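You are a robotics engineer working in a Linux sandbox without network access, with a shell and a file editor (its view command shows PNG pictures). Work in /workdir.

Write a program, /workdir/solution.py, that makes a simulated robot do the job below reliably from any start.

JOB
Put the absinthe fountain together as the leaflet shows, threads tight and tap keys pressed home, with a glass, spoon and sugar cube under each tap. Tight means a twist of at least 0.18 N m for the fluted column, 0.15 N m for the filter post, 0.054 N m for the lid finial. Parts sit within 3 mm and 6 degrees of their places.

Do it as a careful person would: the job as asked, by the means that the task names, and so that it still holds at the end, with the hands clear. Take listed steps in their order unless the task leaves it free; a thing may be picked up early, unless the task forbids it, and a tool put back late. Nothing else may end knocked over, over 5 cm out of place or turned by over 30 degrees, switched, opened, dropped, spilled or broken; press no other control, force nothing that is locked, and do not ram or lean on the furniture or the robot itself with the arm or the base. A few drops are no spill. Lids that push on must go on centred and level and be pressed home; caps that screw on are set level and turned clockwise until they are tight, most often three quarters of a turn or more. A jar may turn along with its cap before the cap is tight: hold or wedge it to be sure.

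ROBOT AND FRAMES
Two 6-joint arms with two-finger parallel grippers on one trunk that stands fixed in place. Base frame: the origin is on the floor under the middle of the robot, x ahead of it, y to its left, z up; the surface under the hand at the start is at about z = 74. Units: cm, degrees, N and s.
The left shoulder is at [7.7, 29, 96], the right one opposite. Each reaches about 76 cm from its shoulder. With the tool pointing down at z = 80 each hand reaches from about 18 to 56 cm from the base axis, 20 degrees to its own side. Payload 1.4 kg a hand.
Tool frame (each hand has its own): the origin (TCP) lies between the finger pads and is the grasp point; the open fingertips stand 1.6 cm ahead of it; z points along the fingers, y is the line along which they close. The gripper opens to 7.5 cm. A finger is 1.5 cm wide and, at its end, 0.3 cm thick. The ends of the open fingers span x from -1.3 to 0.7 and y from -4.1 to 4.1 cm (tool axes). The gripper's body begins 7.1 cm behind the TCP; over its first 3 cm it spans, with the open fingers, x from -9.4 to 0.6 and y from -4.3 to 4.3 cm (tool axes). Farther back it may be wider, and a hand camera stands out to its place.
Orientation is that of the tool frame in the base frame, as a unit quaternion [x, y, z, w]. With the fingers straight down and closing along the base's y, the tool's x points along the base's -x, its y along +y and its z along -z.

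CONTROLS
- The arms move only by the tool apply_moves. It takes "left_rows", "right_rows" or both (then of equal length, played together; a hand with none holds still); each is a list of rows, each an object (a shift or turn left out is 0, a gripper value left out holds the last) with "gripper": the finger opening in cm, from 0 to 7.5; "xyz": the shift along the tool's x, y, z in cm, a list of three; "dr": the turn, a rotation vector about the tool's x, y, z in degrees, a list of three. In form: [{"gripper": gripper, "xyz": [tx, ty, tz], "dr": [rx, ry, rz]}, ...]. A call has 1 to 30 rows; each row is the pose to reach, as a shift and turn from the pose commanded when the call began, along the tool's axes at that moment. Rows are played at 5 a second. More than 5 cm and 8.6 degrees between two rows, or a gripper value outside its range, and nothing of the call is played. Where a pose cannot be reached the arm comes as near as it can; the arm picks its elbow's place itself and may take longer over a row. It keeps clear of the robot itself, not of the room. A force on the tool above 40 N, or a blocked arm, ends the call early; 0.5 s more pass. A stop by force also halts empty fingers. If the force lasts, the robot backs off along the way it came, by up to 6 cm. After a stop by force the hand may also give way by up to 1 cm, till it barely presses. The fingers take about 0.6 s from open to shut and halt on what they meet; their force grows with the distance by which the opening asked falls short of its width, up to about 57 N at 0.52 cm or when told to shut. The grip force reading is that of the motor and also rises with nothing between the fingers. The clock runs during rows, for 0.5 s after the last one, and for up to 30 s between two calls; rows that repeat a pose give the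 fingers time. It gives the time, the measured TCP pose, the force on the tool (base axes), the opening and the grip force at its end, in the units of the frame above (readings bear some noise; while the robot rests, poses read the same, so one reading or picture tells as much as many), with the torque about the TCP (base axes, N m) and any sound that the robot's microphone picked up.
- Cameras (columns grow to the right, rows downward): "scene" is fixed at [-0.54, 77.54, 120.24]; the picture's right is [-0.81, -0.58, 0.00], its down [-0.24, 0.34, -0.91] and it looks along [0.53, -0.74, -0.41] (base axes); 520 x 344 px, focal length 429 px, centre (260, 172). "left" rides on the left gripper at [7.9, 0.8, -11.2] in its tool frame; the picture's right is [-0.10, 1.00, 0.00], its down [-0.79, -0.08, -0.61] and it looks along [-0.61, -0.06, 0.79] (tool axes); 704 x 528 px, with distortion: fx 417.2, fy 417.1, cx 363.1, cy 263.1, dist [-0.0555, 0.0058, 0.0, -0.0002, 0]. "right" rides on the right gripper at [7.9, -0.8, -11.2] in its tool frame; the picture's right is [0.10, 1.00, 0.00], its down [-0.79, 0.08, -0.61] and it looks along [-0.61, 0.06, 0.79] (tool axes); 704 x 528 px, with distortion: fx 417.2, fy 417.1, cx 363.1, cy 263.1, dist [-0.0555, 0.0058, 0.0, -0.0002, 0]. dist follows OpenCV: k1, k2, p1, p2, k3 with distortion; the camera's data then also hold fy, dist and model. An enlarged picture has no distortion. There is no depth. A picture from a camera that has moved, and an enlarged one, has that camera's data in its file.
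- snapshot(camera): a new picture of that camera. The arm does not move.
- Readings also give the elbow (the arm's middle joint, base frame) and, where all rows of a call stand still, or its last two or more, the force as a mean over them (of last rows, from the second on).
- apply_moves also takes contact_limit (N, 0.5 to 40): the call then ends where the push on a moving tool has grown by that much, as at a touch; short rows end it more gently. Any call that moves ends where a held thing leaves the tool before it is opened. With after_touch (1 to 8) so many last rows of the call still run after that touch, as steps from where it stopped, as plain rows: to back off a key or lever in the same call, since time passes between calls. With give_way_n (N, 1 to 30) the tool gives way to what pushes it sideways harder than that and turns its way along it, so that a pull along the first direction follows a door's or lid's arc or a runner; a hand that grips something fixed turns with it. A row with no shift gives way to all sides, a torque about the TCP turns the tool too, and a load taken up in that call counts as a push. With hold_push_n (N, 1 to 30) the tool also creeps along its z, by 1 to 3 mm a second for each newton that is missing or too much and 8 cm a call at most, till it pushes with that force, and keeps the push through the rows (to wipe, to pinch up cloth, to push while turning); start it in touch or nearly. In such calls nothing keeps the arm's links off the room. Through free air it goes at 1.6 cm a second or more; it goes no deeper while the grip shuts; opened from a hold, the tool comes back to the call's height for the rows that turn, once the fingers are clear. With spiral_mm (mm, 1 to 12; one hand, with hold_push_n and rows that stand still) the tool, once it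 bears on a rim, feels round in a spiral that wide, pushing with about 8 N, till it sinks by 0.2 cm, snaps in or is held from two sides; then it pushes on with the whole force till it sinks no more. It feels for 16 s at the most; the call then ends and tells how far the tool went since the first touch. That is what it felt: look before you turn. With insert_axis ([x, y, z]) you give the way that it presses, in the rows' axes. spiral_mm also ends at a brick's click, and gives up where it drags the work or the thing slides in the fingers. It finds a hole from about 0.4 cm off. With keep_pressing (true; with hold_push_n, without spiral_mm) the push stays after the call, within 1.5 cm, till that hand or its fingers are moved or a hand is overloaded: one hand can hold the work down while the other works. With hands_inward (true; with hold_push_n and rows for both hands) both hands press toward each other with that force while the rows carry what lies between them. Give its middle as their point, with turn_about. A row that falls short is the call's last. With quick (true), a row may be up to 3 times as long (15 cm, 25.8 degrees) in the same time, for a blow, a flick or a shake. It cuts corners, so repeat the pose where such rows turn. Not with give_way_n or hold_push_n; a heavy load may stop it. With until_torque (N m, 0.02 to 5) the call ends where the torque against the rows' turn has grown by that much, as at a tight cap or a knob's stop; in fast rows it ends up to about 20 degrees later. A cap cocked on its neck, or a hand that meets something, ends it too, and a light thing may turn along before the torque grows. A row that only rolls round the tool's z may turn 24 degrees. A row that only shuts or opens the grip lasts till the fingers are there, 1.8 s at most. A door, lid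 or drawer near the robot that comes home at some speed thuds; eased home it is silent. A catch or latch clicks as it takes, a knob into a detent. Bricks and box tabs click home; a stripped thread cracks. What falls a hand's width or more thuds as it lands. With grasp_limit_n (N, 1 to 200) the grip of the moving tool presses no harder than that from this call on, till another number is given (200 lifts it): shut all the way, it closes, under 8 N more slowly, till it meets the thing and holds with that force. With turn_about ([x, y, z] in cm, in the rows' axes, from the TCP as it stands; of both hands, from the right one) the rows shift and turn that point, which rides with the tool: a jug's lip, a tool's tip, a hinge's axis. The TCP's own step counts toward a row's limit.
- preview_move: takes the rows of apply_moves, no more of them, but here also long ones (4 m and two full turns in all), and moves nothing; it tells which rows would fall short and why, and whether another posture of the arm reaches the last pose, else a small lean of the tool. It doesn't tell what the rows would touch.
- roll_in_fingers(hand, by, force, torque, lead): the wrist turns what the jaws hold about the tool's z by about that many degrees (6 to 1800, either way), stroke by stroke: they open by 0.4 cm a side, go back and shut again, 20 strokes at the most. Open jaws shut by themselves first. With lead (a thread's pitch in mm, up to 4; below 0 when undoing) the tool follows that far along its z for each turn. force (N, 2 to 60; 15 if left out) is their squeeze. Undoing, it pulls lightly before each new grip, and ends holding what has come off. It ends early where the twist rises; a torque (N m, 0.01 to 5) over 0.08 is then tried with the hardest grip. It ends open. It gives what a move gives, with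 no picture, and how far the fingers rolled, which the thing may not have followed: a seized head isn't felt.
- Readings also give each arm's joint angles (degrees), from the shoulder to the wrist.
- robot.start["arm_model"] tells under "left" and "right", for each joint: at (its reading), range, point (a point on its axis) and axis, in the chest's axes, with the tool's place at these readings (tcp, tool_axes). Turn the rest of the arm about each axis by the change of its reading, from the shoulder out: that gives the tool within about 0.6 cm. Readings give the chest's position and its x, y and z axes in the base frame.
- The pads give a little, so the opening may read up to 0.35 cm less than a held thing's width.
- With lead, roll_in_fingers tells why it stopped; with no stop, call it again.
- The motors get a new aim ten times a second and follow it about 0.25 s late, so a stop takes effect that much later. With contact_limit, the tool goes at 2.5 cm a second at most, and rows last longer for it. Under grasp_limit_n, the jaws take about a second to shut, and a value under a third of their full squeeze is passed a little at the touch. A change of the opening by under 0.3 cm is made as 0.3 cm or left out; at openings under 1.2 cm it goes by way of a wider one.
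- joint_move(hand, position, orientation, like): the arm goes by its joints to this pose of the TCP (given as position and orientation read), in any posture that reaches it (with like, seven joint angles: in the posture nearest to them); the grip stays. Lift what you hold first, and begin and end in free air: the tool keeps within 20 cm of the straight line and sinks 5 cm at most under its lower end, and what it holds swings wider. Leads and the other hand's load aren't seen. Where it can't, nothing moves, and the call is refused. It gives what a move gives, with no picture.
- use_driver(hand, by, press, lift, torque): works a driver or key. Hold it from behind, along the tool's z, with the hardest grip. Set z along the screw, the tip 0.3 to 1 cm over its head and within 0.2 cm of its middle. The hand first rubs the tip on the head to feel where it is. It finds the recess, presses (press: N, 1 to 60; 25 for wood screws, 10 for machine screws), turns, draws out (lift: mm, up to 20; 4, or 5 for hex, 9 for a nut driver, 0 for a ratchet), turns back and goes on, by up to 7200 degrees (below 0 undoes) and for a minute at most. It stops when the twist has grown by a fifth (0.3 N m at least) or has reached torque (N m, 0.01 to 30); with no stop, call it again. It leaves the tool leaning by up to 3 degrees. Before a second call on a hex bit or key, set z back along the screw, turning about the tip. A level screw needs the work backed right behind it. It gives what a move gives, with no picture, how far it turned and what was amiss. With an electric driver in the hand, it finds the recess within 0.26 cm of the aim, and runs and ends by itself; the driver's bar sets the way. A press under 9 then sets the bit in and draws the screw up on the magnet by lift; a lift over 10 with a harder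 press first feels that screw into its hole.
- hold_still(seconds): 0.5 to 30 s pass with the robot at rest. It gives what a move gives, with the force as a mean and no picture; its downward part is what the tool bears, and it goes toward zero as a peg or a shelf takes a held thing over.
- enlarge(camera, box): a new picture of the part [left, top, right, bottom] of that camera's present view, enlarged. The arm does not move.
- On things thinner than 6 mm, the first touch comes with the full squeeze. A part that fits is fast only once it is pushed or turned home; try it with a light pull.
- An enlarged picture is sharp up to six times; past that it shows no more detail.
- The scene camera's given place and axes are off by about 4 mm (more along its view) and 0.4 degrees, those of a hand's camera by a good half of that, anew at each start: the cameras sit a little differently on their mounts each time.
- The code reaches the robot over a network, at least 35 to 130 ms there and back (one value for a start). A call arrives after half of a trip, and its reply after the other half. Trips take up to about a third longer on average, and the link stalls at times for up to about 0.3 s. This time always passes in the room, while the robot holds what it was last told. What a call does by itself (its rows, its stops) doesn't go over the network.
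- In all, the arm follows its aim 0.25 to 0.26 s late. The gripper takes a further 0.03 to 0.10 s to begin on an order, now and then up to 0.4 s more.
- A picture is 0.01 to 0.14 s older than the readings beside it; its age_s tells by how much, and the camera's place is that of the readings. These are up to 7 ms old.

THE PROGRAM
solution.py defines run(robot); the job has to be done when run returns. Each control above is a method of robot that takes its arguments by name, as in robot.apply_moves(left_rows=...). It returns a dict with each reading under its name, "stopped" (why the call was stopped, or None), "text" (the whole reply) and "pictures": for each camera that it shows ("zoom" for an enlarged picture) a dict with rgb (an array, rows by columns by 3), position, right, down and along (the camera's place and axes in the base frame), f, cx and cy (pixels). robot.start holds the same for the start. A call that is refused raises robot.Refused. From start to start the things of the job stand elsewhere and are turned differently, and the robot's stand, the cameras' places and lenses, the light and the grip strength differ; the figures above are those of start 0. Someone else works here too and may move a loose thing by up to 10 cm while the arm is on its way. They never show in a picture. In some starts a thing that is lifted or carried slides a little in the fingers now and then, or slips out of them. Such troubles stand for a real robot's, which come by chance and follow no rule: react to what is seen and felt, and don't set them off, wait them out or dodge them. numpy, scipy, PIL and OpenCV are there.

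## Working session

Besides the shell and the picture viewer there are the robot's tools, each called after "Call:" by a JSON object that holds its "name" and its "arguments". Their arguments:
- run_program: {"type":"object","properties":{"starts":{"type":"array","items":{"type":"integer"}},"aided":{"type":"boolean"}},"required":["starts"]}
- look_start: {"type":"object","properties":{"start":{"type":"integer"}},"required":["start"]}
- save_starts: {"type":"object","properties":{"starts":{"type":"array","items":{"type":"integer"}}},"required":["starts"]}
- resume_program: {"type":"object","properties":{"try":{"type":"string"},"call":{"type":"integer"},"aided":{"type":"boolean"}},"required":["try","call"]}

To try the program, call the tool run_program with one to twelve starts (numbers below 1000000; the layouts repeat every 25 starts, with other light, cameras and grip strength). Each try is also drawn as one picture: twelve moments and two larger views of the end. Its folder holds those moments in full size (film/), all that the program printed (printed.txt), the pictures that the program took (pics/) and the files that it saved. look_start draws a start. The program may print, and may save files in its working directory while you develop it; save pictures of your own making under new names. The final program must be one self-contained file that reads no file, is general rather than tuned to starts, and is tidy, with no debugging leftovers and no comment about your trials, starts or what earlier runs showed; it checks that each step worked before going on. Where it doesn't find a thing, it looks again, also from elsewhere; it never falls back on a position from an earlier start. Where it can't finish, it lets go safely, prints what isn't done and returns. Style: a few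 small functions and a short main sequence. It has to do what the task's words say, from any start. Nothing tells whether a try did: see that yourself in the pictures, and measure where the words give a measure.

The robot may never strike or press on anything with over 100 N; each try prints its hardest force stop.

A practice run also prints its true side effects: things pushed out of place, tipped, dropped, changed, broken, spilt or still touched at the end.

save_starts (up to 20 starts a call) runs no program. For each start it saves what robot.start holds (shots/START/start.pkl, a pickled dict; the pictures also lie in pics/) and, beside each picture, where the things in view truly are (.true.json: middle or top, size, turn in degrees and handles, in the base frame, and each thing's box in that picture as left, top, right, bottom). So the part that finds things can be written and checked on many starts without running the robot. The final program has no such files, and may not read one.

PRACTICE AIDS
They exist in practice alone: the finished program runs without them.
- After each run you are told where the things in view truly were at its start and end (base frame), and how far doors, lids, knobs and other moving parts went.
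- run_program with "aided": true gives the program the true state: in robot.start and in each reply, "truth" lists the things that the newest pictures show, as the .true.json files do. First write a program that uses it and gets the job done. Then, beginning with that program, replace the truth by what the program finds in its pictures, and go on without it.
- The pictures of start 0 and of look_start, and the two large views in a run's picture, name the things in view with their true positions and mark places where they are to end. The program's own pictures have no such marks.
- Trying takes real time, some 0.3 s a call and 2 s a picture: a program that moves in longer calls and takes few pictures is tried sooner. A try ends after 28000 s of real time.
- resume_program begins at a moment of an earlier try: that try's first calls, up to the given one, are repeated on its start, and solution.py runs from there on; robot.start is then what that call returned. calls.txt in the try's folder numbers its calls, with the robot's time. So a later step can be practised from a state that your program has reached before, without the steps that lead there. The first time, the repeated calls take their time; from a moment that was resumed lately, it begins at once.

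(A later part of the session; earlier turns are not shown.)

View /workdir/runs/048_start20/film.png

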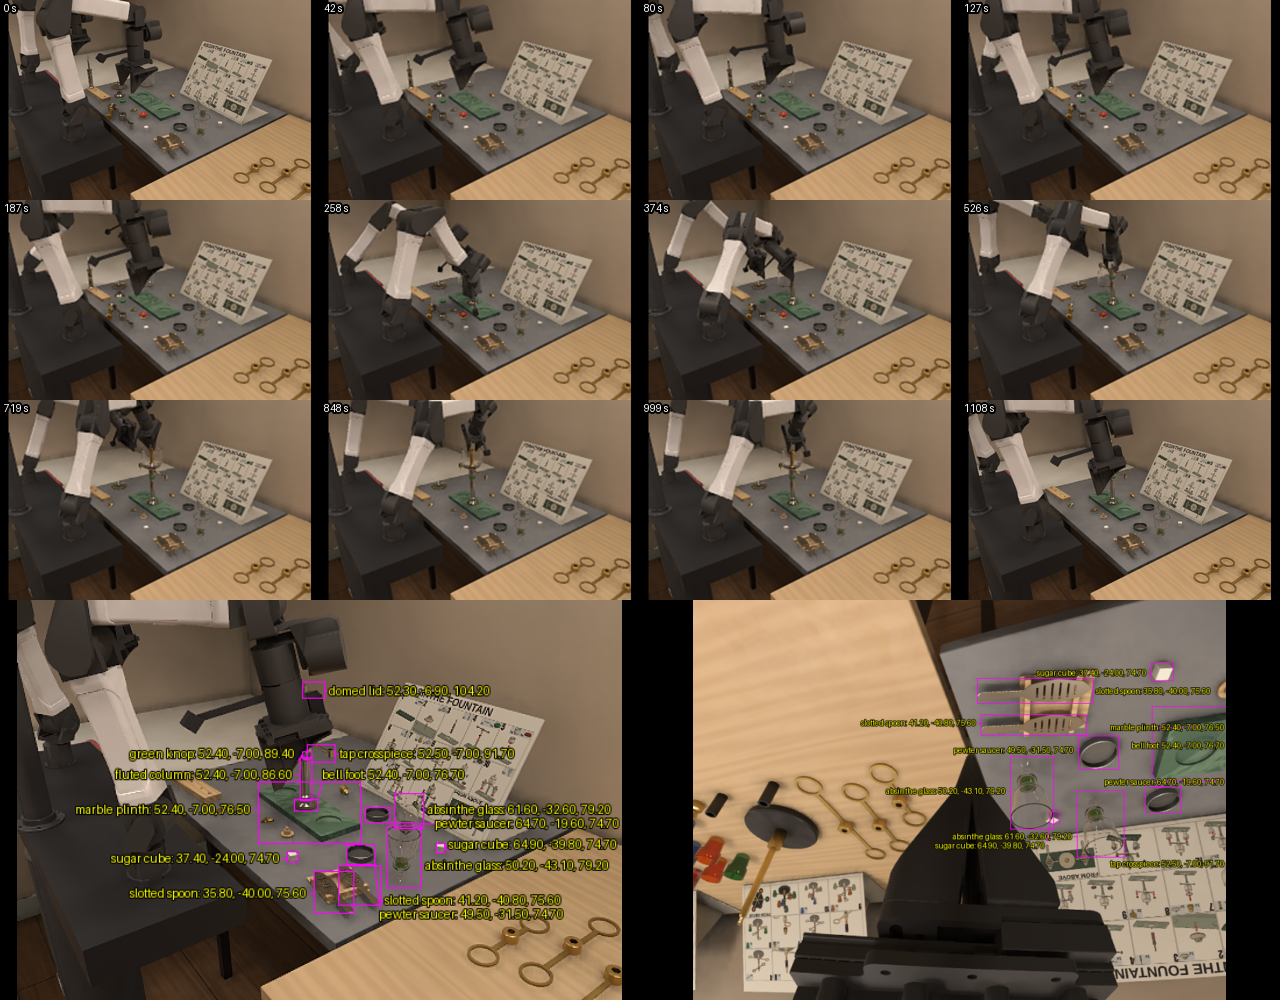

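View /workdir/runs/048_start23/film.png

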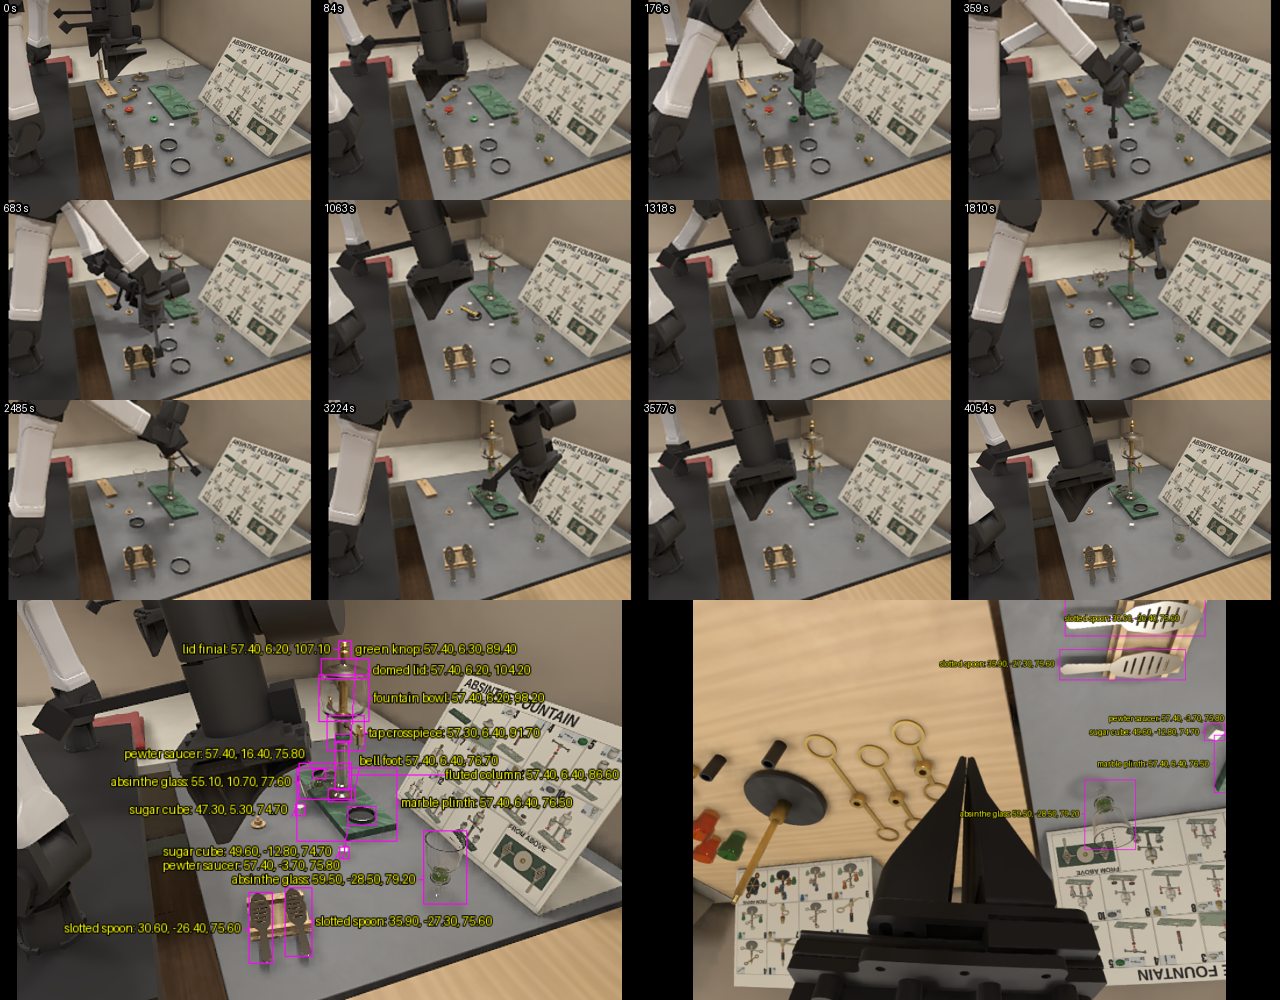

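```bash
cd /workdir; cat src/a_head.py src/k_plan.py src/r_job.py
```

```text
"""Puts the absinthe fountain together.

Every part has a small solid model. The models' edges are fitted to the camera pictures, and one
Kalman filter holds the places of the parts together with the errors of the arms and cameras.
Lengths are in cm, angles in degrees, forces in N; poses are 4 x 4 matrices.
"""
import collections
import contextlib
import itertools

import cv2
import numpy as np
from scipy.spatial import ConvexHull, cKDTree
from scipy.spatial.transform import Rotation

cv2.setNumThreads(1)
RNG = np.random.default_rng(0)
TABLE = 74.0
UP = np.array([0.0, 0.0, 1.0])


class Failed(Exception):
    """A step did not work out."""


class Lost(Failed):
    """A thing is not where it was believed to be."""

    def __init__(self, thing, message):
        super().__init__(message)
        self.thing = thing


class Blocked(Failed):
    """There is no way to do a step; nothing has moved."""


class Resisted(Failed):
    """A turn met the twist that it was to stop at."""


# ---------------------------------------------------------------- poses

def norm(v):
    return float(np.linalg.norm(v))


def unit(v):
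    return v / np.maximum(np.linalg.norm(v, axis=-1, keepdims=True), 1e-9)


def pose(p=(0, 0, 0), turn=(0, 0, 0)):
    """The pose at p, turned by a rotation vector."""
    T = np.eye(4)
    T[:3, :3] = cv2.Rodrigues(np.radians(np.asarray(turn, float)))[0]
    T[:3, 3] = p
    return T


def spin(angle):
    return pose(turn=(0, 0, angle))


def rise(height):
    return pose((0, 0, height))


def inv(T):
    out = np.eye(4)
    out[:3, :3] = T[:3, :3].T
    out[:3, 3] = -T[:3, :3].T @ T[:3, 3]
    return out


def apply(T, points):
    return np.asarray(points, float) @ T[:3, :3].T + T[:3, 3]


def moved(T, p):
    """T with its origin at p."""
    out = T.copy()
    out[:3, 3] = p
    return out


def turn_of(T):
    return Rotation.from_matrix(T[:3, :3]).as_rotvec(degrees=True)


def twist(x):
    """The pose for a small turn x[:3] and shift x[3:]."""
    return pose(x[3:], x[:3])


def untwist(T):
    return np.r_[turn_of(T), T[:3, 3]]


def adjoint(T):
    """Carries a twist from T's own axes to its parent's."""
    R, (x, y, z) = T[:3, :3], T[:3, 3]
    A = np.zeros((6, 6))
    A[:3, :3] = A[3:, 3:] = R
    A[3:, :3] = np.radians([[0, -z, y], [z, 0, -x], [-y, x, 0]]) @ R
    return A


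def heading(v):
    return np.degrees(np.arctan2(v[1], v[0]))


def wrap(angle, period=360):
    return (angle + period / 2) % period - period / 2


def lean(T):
    """How far T's z is from upright."""
    return np.degrees(np.arccos(np.clip(T[2, 2], -1, 1)))


def aimed(p, yaw, pitch, roll=0):
    """The tool at p, heading along yaw and pointing pitch below the horizon."""
    return pose(p, (0, 0, yaw)) @ pose(turn=(0, 90 + pitch, 0)) @ spin(roll)


# ---------------------------------------------------------------- choosing grips

class Hold:
    """One way to hold a part: a tool pose in its axes, with the fingertips `depth` beyond that pose's origin.

    It serves for `use`: "fit" (up to the part's place), "move" (about the table) or "grab" (the same, but it
    may shift the part). The tool leaves it backward or `upward`. It may set the part down leaning by up to `tip`.
    A `short` grip can't keep a long part level.
    """

    def __init__(self, T, cost, depth, width, squeeze, spare=2.0, upward=False, tip=0, use="fit", short=False):
        self.pose = T @ pose((0.45 * depth - 0.22, 0, depth - 1.6))
        self.cost, self.width, self.squeeze, self.opening = cost, width, squeeze, min(WIDE, width + spare)
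        self.upward, self.tip, self.use, self.short = upward, tip, use, short

    def fits(self, opening):
        """Whether fingers that have shut to that opening hold the part."""
        return abs(opening - self.width) < (1.9 if self.use == "grab" else 0.45) and opening > 0.2

    def away(self, T, distance=3.5):
        """The tool's pose T, drawn back from the part."""
        return rise(distance) @ T if self.upward else rise(0.15 * distance) @ T @ rise(-distance)


PITCHES = (-60, -52, -44, -35, -25, -18, -10, 0, 8, 14, 18, 22, 26, 30, 33, 36, 38, 40, 42, 44, 46, 48, 51, 55, 60, 66, 74, 84,
           96, 108, 118)


def holds(point, pitches, *details, yaws=(0,), leans=(0,), roll=0, cost=0, **more):
    """Holds of a part at one point; pitches gives the least, the best and the greatest, leans turn round its x."""
    low, best, high = pitches
    return [Hold(pose(point, (aside, 0, 0)) @ aimed((0, 0, 0), yaw, pitch, roll),
                 cost + abs(pitch - best) / 50 + abs(wrap(yaw, 90)) / 80 + abs(aside) / 15, *details, **more)
            for pitch in PITCHES if low <= pitch <= high for yaw in yaws for aside in leans]


def grabs(height):
    """Holds of any small part from any side, in the axes of the table under it."""
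    return [Hold(aimed(height * UP, yaw, pitch), 3 - pitch / 50, 0.5, 2.4, 8, use="grab")
            for pitch in PITCHES[15:25] for yaw in range(0, 360, 15)]


HOLDS = {
    "foot": holds((0, 0, 2.05), (33, 55, 84), 0.6, 2.6, 25),
    "column": holds((0, 0, 10.5), (0, 44, 60), 0.9, 2.8, 30, short=True)
    + holds((0, 0, 13.5), (14, 44, 66), 0.8, 0.76, 40, cost=4, short=True)
    + holds((0, 0, 8.2), (0, 22, 36), 0.9, 2.3, 45, 1.6, cost=1.5),
    "knop": holds((0, 0, 1.15), (36, 55, 84), 0.6, 3.2, 15) + holds((0, 0, 0.8), (0, 18, 26), 0.6, 3.2, 15, cost=1),
    "crosspiece": holds((0, 0, 2.4), (33, 55, 84), 0.7, 3.4, 40, 1.6, yaws=(0, 18, -18, 33, -33))
    + holds((3.4, 0, 2.05), (60, 74, 96), 0.7, 0.76, 50, 1.3, yaws=[180], leans=(20, -20, 38, -38, 52, -52), use="move")
    + holds((3.4, 0, 2.05), (74, 84, 84), 0.7, 0.76, 50, 1.3, yaws=[180], leans=(135, -135), cost=-5, use="move"),
    "gasket": holds((0, 0, 0.5), (36, 51, 84), 0.3, 3.6, 6),
    "bowl": holds((0, 4.3, 8.4), (14, 36, 51), 1.0, 0.5, 25, 1.8, True, yaws=(0, 180)),
    "post": holds((0, 0, 7.2), (44, 51, 66), 0.5, 2.6, 30, 1.2, True, short=True)
    + holds((0, 0, 7.7), (36, 46, 46), 0.35, 2.6, 30, 1.0, True, cost=1, short=True)
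    + holds((0, 0, 6.9), (-60, 22, 26), 0.6, 2.6, 30, 1.3, use="move")
    + holds((0, 0, 6.9), (0, 0, 51), 0.6, 2.6, 30, 1.3, roll=180, use="move"),
    "lid": holds((0, 0, 3.1), (30, 42, 74), 0.6, 1.8, 35, tip=6),
    "finial": holds((0, 0, 0.7), (-25, 14, 40), 0.6, 2.2, 20, 1.6) + grabs(1.2),
    "key": holds((0, 0, 2.25), (-25, 0, 18), 0.35, 2.3, 30, 1.6, yaws=[90]) + grabs(1.05),
    "saucer": holds((0, 0, 1.6), (33, 40, 74), 0.6, 5.8, 15, 1.4, tip=4),
    "glass": holds((0, 0, 7.5), (14, 22, 40), 1.2, 5.9, 18),
    "spoon": holds((8.2, 0, 0.1), (36, 51, 66), 0.7, 1.2, 20, yaws=[180])
    + holds((9, 0, 0.1), (60, 60, 84), 0.7, 1.3, 20, upward=True, yaws=[180], leans=(0, 12, -12), cost=0.4)
    + holds((8.2, 0, 0.1), (74, 96, 118), 0.7, 1.2, 20, 1.3, leans=(0, 12, -12), use="move")
    + holds((5.7, 0, 0.1), (66, 96, 118), 0.7, 1.0, 20, 1.2, leans=(0, 12, -12, 20, -20), cost=1, use="move")
    + holds((0, 0, 0.1), (55, 84, 108), 0.7, 3.3, 20, 1.2, yaws=(0, 180), leans=(0, 10, -10), cost=2, use="move")
    + holds((8.2, 0, 0.1), (74, 96, 118), 0.7, 1.2, 20, 1.3, leans=(34, -34), cost=9, use="move")
    + holds((6.5, 0, 0.1), (55, 84, 96), 0.15, 1.1, 20, 1.3, yaws=(0, 180), cost=4, use="move"),
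    "sugar": holds((-0.2, 0, 1.3), (14, 38, 74), 0.35, 1.6, 6, 1.6, tip=18) + grabs(1.2),
}
# The turns about their axes that leave things the same; the others are round.
PERIODS = {"crosspiece": 180, "key": 180, "sugar": 90, "spoon": 360}
# The tilts at which parts may be put down on the table, if not just upright.
RESTS = {"post": (0, 91), "column": (0, 90), "crosspiece": (0, 90), "finial": (103,), "key": (104,)}
Move = collections.namedtuple("Move", "merit thing arm hold grip place pose")


class Place:
    """A pose for a part in the axes of a base (None: the table); entry is the height at which the two first meet."""

    def __init__(self, base, seat, entry=0.0):
        self.base, self.seat, self.entry = base, seat, entry

    @property
    def pose(self):
        return self.seat if self.base is None else self.base.pose @ self.seat


def over_table(T, opening):
    """Tool poses, raised a little where the fingertips would meet the table."""
    tips = np.array([(x, y * opening / 2, 1.6, 1) for x in (0.75, -0.3) for y in (1, -1)])
    out = T.copy()
    out[..., 2, 3] += np.clip(TABLE + 0.1 - (T[..., 2, :] @ tips.T).min(-1), 0, 0.3)
    return out


def best_pose(space, hold, poses, costs, opening, lift):
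    """At which of some tool poses it is best to be, to draw back and to lift, as (merit, index); None if at none."""
    poses = over_table(poses, opening)
    q = space.arm.postures(np.array([poses, hold.away(poses), rise(lift) @ poses]))
    slack, best = space.arm.slack(q).min(0), None
    bounds = 0.7 * np.log((2 + np.clip(slack, 0, 23)) / 25) - 0.004 * abs(q[0, :, 4] - 90) - costs
    for i in sorted(np.flatnonzero(slack > 1), key=lambda i: -bounds[i]):
        room = 1.2
        for posture, width in zip(q[:, i], (opening, opening, hold.width)):
            if room > 0.2 and (best is None or bounds[i] + np.log(room / 1.2) > best[0]):
                room = min(room, space.room(posture, [width]))
        if room > 0.2 and (best is None or bounds[i] + np.log(room / 1.2) > best[0]):
            best = bounds[i] + np.log(room / 1.2), i
    return best


def leaning(shape, hold, angle):
    """A held part, leaning by that angle with the tool and with its lowest point as low as before."""
    T = pose(turn=hold.pose[:3, 1] * angle)
    return rise(-apply(T, shape.cloud)[:, 2].min()) @ T if angle else T


def ground(shape, T):
    """The table under the middle of a thing at T, turned as the thing is."""
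    return pose((*apply(T, shape.middle)[:2], TABLE), (0, 0, heading(T[:3, 2 if lean(T) > 30 else 0])))


def whim(thing):
    """Some chance in the choices for a thing, so that what went wrong isn't tried the same way again."""
    return RNG.normal(0, 0.2 * min(thing.mishaps, 3))


def ways(spaces, thing, T, choices, lift=2.0, putting=False):
    """For each (arm, hold) that can take or put a thing at about T: the merit, and the thing's pose in T's axes."""
    out, spins = {}, np.array([spin(turn) for turn in range(0, 360, PERIODS.get(thing.kind, 8))])
    for arm, hold in choices:
        if hold.short and lean(T) > 30:
            continue
        turns = (inv(T) @ ground(thing.shape, T))[None] if hold.use == "grab" else spins
        tips = [0, -0.5, -1, 0.5, 1] if putting and hold.tip else [0]
        poses = np.concatenate([turns @ leaning(thing.shape, hold, tip * hold.tip) for tip in tips])
        best = best_pose(spaces[arm], hold, T @ poses @ hold.pose, (hold.cost + np.repeat(np.abs(tips), len(turns))) / 2,
                         hold.width + 0.9 if putting else hold.opening, lift)
        if best:
            out[arm, hold] = best[0] + whim(thing), poses[best[1]]
    return out


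def free_places(world, thing):
    """Places where a thing can be put down for a while: on the table, not behind the plinth; a spoon on a glass or its rest."""
    others = np.concatenate([apply(t.pose, t.shape.cloud) for t in world.things if t is not thing])
    tree, spots, places = cKDTree(others[:, :2]), table_grid(AREA, 2, 0).reshape(-1, 3), []
    if thing.kind == "spoon":
        glasses = [t for t in world.things if t.kind == "glass" and t not in [u.parent for u in world.things if u is not thing]]
        places = [Place(glass, thing.place.seat @ spin(turn)) for glass in glasses for turn in range(0, 360, 15)]
        places += [Place(None, t.home) for t in world.things if t.kind == "spoon"]
        taken = np.r_[others, apply(thing.pose, [(9, 0, 0)])]
        return [p for p in places if np.linalg.norm(taken - apply(p.pose, (9, 0, 0)), axis=1).min() > 3]
    beside, before, _ = apply(inv(world.plinth.pose), spots).T
    spots = spots[(world.top.gap(spots) < 0) & (spots[:, 0] > world.edge + 5) & (before > 4 - abs(beside))
                  & (np.linalg.norm(spots - thing.position, axis=1) > 5)]
    reach = np.min([abs(np.linalg.norm((spots - arm.origin[:3, 3])[:, :2], axis=1) - 42) for arm in world.arms], 0)
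    worth = np.minimum(tree.query(spots[:, :2])[0], 6) - 0.15 * reach - 0.05 * abs(spots[:, 1])
    for _ in range(14 if thing.kind in RESTS else 24):
        spot = spots[np.argmax(worth)]
        worth[np.linalg.norm(spots - spot, axis=1) < 6] = -99
        places += [Place(None, pose(spot, (0, 0, yaw)) @ rest_pose(thing.kind, tilt)) for tilt in RESTS.get(thing.kind, [0])
                   for yaw in range(0, 360 if tilt else PERIODS.get(thing.kind, 1), 30)]
    clouds = [apply(p.seat, thing.shape.cloud[::5])[:, :2] for p in places]
    return [p for p, cloud in zip(places, clouds)
            if tree.query(cloud)[0].min() > 2 and cloud[:, 0].min() > world.edge + (4 if thing.kind in RESTS else 1)]


def lift_of(thing):
    """How far a thing has to be lifted to be free."""
    return thing.place.entry + 0.6 if thing.parent is thing.place.base else 2.2 if thing.kind in ("column", "gasket") else 1.3


def spaces_for(world, touching, ignoring=()):
    return {arm: Space(arm, touching=touching, postures=(), ignoring=ignoring) for arm in world.arms}


def plan_move(world, thing, direct=True, ignoring=()):
    """The first move on a thing's best way to its place, with up to two stops (or at least one) for a new grip."""
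    goal, spaces = thing.place, spaces_for(world, [thing], ignoring)
    choices = list(itertools.product(world.arms, HOLDS[thing.kind]))
    start = ways(spaces_for(world, [thing, thing.parent], ignoring), thing, thing.pose, choices, lift_of(thing))
    end = ways(spaces_for(world, [thing, goal.base], ignoring), thing, goal.pose,
               [key for key in choices if key[1].use == "fit"], goal.entry + 0.5, True)
    onward, moves = {key: (value, goal, X) for key, (value, X) in end.items()}, []
    for count in range(3):
        moves += [Move(start[key][0] + value, thing, *key, start[key][1] @ key[1].pose, place, X @ inv(start[key][1]))
                  for key, (value, place, X) in onward.items() if key in start and (direct or count)]
        if count == 2 or not start or any(move.merit > (-3, -8)[count] for move in moves):
            return max(moves, key=lambda move: move.merit, default=None)
        later = dict(sorted(onward.items(), key=lambda x: -x[1][0])[:24])
        worth = {stop: max((value + later[key][0] - 1.5 for key, (value, _) in ways(spaces, thing, stop.pose, later).items()),
                           default=-99) for stop in free_places(world, thing)}
        wanted, onward = sorted(start, key=lambda key: -start[key][0])[:24], {}
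        wanted += [key for key in choices if key[1].use != "grab" and key not in wanted and count == 0]
        for stop in [stop for stop in sorted(worth, key=worth.get, reverse=True)[:24] if worth[stop] > -99]:
            for key, (value, X) in ways(spaces, thing, stop.pose, wanted, putting=True).items():
                if key not in onward or value + worth[stop] > onward[key][0]:
                    onward[key] = value + worth[stop], stop, X


def topmost(world, thing):
    """A thing or, if there is one, the last of those that are stacked on it."""
    return max(riders(world, thing), key=lambda t: len(lineage(t)))


def in_the_way(move, things):
    """Which of some things comes nearest to the arm at the two ends of a move."""
    gaps = []
    for T, base in ((move.thing.pose @ move.grip, None), (move.place.pose @ move.pose @ move.grip, move.place.base)):
        tree = cKDTree(np.concatenate([apply(X, shape.cloud) for near in (T, move.hold.away(T))
                                       for shape, X in move.arm.bodywork(move.arm.solve(near))]))
        gaps += [(tree.query(points_of(t))[0].min() + 99 * (t in lineage(base)), t) for t in things]
    return min(gaps, key=lambda gap: gap[0])[1]


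def next_move(world, thing, direct=True):
    """The next move of a thing toward its place or, if another part is on it or in the way, of that part."""
    if topmost(world, thing) is not thing:
        return next_move(world, topmost(world, thing), False)
    move = plan_move(world, thing, direct)
    others = [t for t in world.parts if t not in lineage(thing) and (t in world.loose or t.kind in PERCHED)]
    if others and (move is None or move.merit < -7):
        free = plan_move(world, thing, direct, others)
        if free and (move is None or free.merit > move.merit + 2):
            move = plan_move(world, topmost(world, in_the_way(free, others)), False) or move
    if move is None:
        raise Blocked(f"found no way to move the {thing.kind}")
    return move


def ease(world, thing, mounted):
    """How easily a thing can be taken where it lies, once some loose parts are at their places and the others out of the way."""
    was = [(t.parent, t.local) for t in mounted]
    for t in mounted:
        t.parent, t.local = t.place.base, t.place.seat
    spaces = spaces_for(world, [thing], [t for t in world.loose if t not in mounted + [thing]])
    found = ways(spaces, thing, thing.pose, itertools.product(world.arms, HOLDS[thing.kind]))
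    for t, (parent, local) in zip(mounted, was):
        t.parent, t.local = parent, local
    return max((value + hold.cost / 2 for (_, hold), (value, _) in found.items()), default=-9)


def shut_off(world, thing):
    """Whether the parts that come before a thing will make it hard to reach."""
    earlier = world.loose[:world.loose.index(thing)]
    return bool(earlier) and ease(world, thing, earlier) < np.clip(ease(world, thing, []) - 0.5, -1.2, -0.5)


def watch(world, worker, subjects, point, tools):
    """Takes the other arm out of the way of some tool poses, to where it sees a point on the subjects from aside of the first."""
    arm, postures = worker.other, [q for q in map(worker.solve, tools) if q is not None]
    space, ahead = Space(arm, postures=postures), unit(point - (tools[0] @ worker.camera.local)[:3, 3])
    solids = [(t.shape, t.pose) for t in world.things if t not in subjects] + worker.bodywork(postures[0])

    def worth(T):
        q = arm.solve(T)
        if q is None or space.room(q) < 4:
            return 0
        seen, ray = sight(arm.camera, T @ arm.camera.local, point + 0.3 * UP, solids)
        return seen * (0.1 + norm(np.cross(ray, ahead))) * (0.6 + 0.4 * norm(ray[:2]))

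    rated = sorted(((worth(T), T) for T in lookouts(arm, point, (12, 25, 40), (26, 34, 42))), key=lambda x: -x[0])
    if rated and worth(arm.tool.pose) > 0.85 * rated[0][0]:
        return
    for tried, T in enumerate([T for value, T in rated[:1] + rated[:40:5] if value > 0.3]):
        with contextlib.suppress(Failed):
            if tried or Space(arm).room(arm.solve(T)) < 3.5:
                world.park(arm if tried > 1 else worker)
            return arm.travel(T, 0)
    world.park(arm)


# ---------------------------------------------------------------- the job

# The leaflet's steps: the part, what it goes on, its height on that, and how far above that the two first meet.
LEAFLET = [("foot", "plinth", 1.6, 3.4), ("column", "plinth", 3.8, 1.2), ("knop", "column", 10.8, 6.8),
           ("crosspiece", "column", 12.4, 5.2), ("gasket", "column", 15.4, 2.2), ("bowl", "column", 15.9, 1.7),
           ("post", "column", 16.3, 1.3), ("lid", "bowl", 8.4, 0.6), ("finial", "lid", 3.4, 1.0),
           ("key", "crosspiece", 1.8, 1.2), ("saucer", "plinth", 1.1, 0.5), ("glass", "saucer", 0.3, 1.1),
           ("spoon", "glass", 10.5, 0.0), ("sugar", "spoon", 0.2, 0.0)]
SETTING = ("saucer", "glass", "spoon", "sugar")
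# Spoons lie across the plinth. The crosspiece is first set ahead, since tightening the parts above may drag it round.
YAWS = {"spoon": 90, "crosspiece": 3}
# After these parts, the crosspiece is brought to that yaw.
SQUARED = {"bowl": 3, "key": 0}


def find_things(world):
    """Finds all the things, and makes sure of the parts that were not clear."""
    world.wake()
    with world.aloft():
        take_stock(world, world.survey())
        tell_apart(world, [thing for thing in world.things if thing.kind in ("finial", "key")])
        for thing in world.things[1:]:
            if thing.kind in HOLDS and thing.doubtful and not is_there(world, thing):
                find_again(world, thing)


def assign_places(world):
    """Gives each part its place, and lists the parts in the leaflet's order; of a pair, the left or the farther one first."""
    def all_of(kind):
        return sorted((t for t in world.things if t.kind == kind), key=lambda t: -t.position[0 if kind == "spoon" else 1])

    for kind, base, height, entry in LEAFLET:
        parts, bases = all_of(kind), all_of(base)
        offsets = (TAP, -TAP) if len(parts) > len(bases) else (0, 0)
        for part, base, offset in zip(parts, bases * 2, offsets):
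            part.home, part.place = part.pose, Place(base, pose((offset, 0, height), (0, 0, YAWS.get(kind, 0))), entry)
            world.loose.append(part)
    world.parts = list(world.loose)


def in_place(part, share):
    """Whether a part is at its place, within a share of the 3 mm and 6 degrees allowed.

    What a pin guides gets more room; the crosspiece's turn and a saucer's lean get less, as they shift other parts.
    """
    T = inv(part.place.pose) @ part.pose
    yaw = wrap(heading(T[:3, 0]), PERIODS.get(part.kind, 0.1))
    turn = np.hypot(yaw * (2.5 if part.kind == "crosspiece" else 1), lean(T) * (2.5 if part.kind == "saucer" else 1))
    aside, above = norm(T[:2, 3]) / (1 if part.kind in SETTING else 2.5), T[2, 3] - 1.5 * CATCH.get(part.kind, 0)
    return part.parent is part.place.base and max(aside / 0.3, above / 0.4, turn / 6) < share


def centre(world, place):
    """Shifts a place halfway from its base's middle to the spot under the tap, so that small errors don't add up."""
    T = inv(world.plinth.pose) @ place.base.pose
    x, _, z = apply(T, place.seat[2, 3] * UP)
    place.seat[:2, 3] = np.clip(apply(inv(T), (np.copysign(TAP, x), 0, z))[:2] / 2, -0.12, 0.12)


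def fetch(world, part):
    """One move toward having a part at a place from which it can be taken later."""
    move = next_move(world, part, False)
    carry(world, move)
    return move.thing is part


def mount(world, part):
    """One step toward having a part at its place and fastened. Gives whether it is so."""
    if not in_place(part, min(0.55 + 0.05 * part.steps, 0.9) if part.steps < 13 else 3):
        if part.kind in PERCHED:
            centre(world, part.place)
        carry(world, next_move(world, part))
        return False
    if part.kind in THREADS:
        screw(world, part)
    if part.kind == "key":
        press_home(world, part)
    return True


def free_hands(world, onward=False):
    """Puts down what the hands hold (onward: where it was to go, if they can), and takes them clear."""
    for arm in world.arms:
        thing = arm.held
        if thing and not (onward and get_rid(world, arm, [arm.move.place]) or get_rid(world, arm, free_places(world, thing))):
            raise Failed(f"found no room for the {thing.kind}")
        if arm.hold:
            draw_back(arm, arm.hold.opening)


def note_drop(arm):
    """The held thing has left the fingers: it has slid down to its seat, or lies on the table."""
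    thing, place, arm.held = arm.held, arm.held.place, None
    if norm(apply(inv(place.pose), thing.position)[:2]) < 2:
        thing.put(place.base, place.seat, LOOSE * (2, 2, 1, 0.5, 0.5, 6))
    else:
        thing.put(None, ground(thing.shape, thing.pose), LOOSE)


def let_go(arm):
    """Opens the empty fingers, and draws them back if there is room behind them."""
    behind = arm.solve(arm.hold.away(arm.tool.pose))
    if behind is not None and Space(arm, touching=arm.world.parts).room(behind) > 0.3:
        return draw_back(arm, arm.hold.opening)
    arm.grip(arm.hold.opening)
    arm.hold = None


def recover(world, mishap):
    """Makes good a step that went wrong, and what goes wrong in doing so."""
    lost = []
    for _ in range(4):
        print("Trouble:", mishap)
        thing = getattr(mishap, "thing", None)
        lost += [thing] * (thing not in lost + [None, world.plinth])
        try:
            for arm in world.arms:
                if thing and arm.held is thing:
                    note_drop(arm)
                if arm.hold and not arm.held:
                    let_go(arm)
            pushed = not has_stayed(world, world.plinth)
            if pushed:
                find_again(world, world.plinth)
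            free_hands(world, pushed)
            while lost:
                find_again(world, lost[0])
                del lost[0]
            return
        except Failed as another:
            mishap = another
    raise mishap


def attempt(world, step, part):
    """Takes one step for a part, and makes good what goes wrong. Gives what the step tells."""
    part.steps += 1
    if part.steps > 16:
        raise Failed(f"gave up on the {part.kind}")
    try:
        return step(world, part)
    except Failed as mishap:
        part.mishaps += 1
        recover(world, mishap)


def clear_ways(world):
    """Moves the parts on the table that the parts before them would shut off."""
    for part in world.loose:
        for _ in range(4):
            if part.parent or not shut_off(world, part) or attempt(world, fetch, part):
                break


def straighten(world, yaw):
    """Makes sure that the crosspiece is turned that far from the plinth."""
    crosspiece = next(part for part in world.parts if part.kind == "crosspiece")
    crosspiece.place.seat, crosspiece.steps = moved(spin(yaw), crosspiece.place.seat[:3, 3]), 0
    if not any(attempt(world, square_up, crosspiece) for _ in range(4)):
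        print("The crosspiece may be askew.")


def review(world):
    """Looks at the table setting from several sides, and finds again what isn't seen there."""
    for sugar in world.parts[-2:]:
        stack = [part for part in world.parts if part.kind in SETTING and part in lineage(sugar)]
        focus = np.concatenate([points_of(part) for part in stack])
        for part in stack:
            unsettle(part)
        looks = [world.look([camera], stack, focus) for camera in world.circle_round(stack[1:], stack[1].centre, 2)]
        for part in stack:
            if looks and max(scores[part] for scores in looks) < SEEN:
                recover(world, Lost(part, f"the {part.kind} is not at its place"))


def shifted(world):
    """The parts of the table setting that had been set, but are off their places now."""
    return [part for part in world.parts if part.kind in SETTING and part not in world.loose
            and not in_place(part, min(0.7 + 0.04 * part.steps, 0.95) if part.steps < 13 else 3)]


def assemble(world):
    """Mounts the parts in order. Those of the table setting that have shifted or had to make way are set again."""
    clear_ways(world)
    while world.loose:
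        part = world.loose[0]
        if attempt(world, mount, part):
            world.loose.remove(part)
            if part.kind in SQUARED:
                straighten(world, SQUARED[part.kind])
        if not world.loose:
            review(world)
        if shifted(world):
            world.loose = sorted(world.loose + shifted(world), key=world.parts.index)
            clear_ways(world)


def run(robot):
    world = World(robot)
    try:
        find_things(world)
        assign_places(world)
        assemble(world)
        amiss = ", ".join(part.kind for part in world.parts if part.kind in SETTING and not in_place(part, 1))
        print(f"Not quite at its place: {amiss}" if amiss else "The fountain is ready.")
    except (Failed, robot.Refused) as reason:
        print(f"Stopped: {reason}. Not done:", ", ".join(part.kind for part in world.loose) or "all of it")
    for finish in (free_hands, World.stand_back):
        with contextlib.suppress(Failed, robot.Refused):
            finish(world)
```

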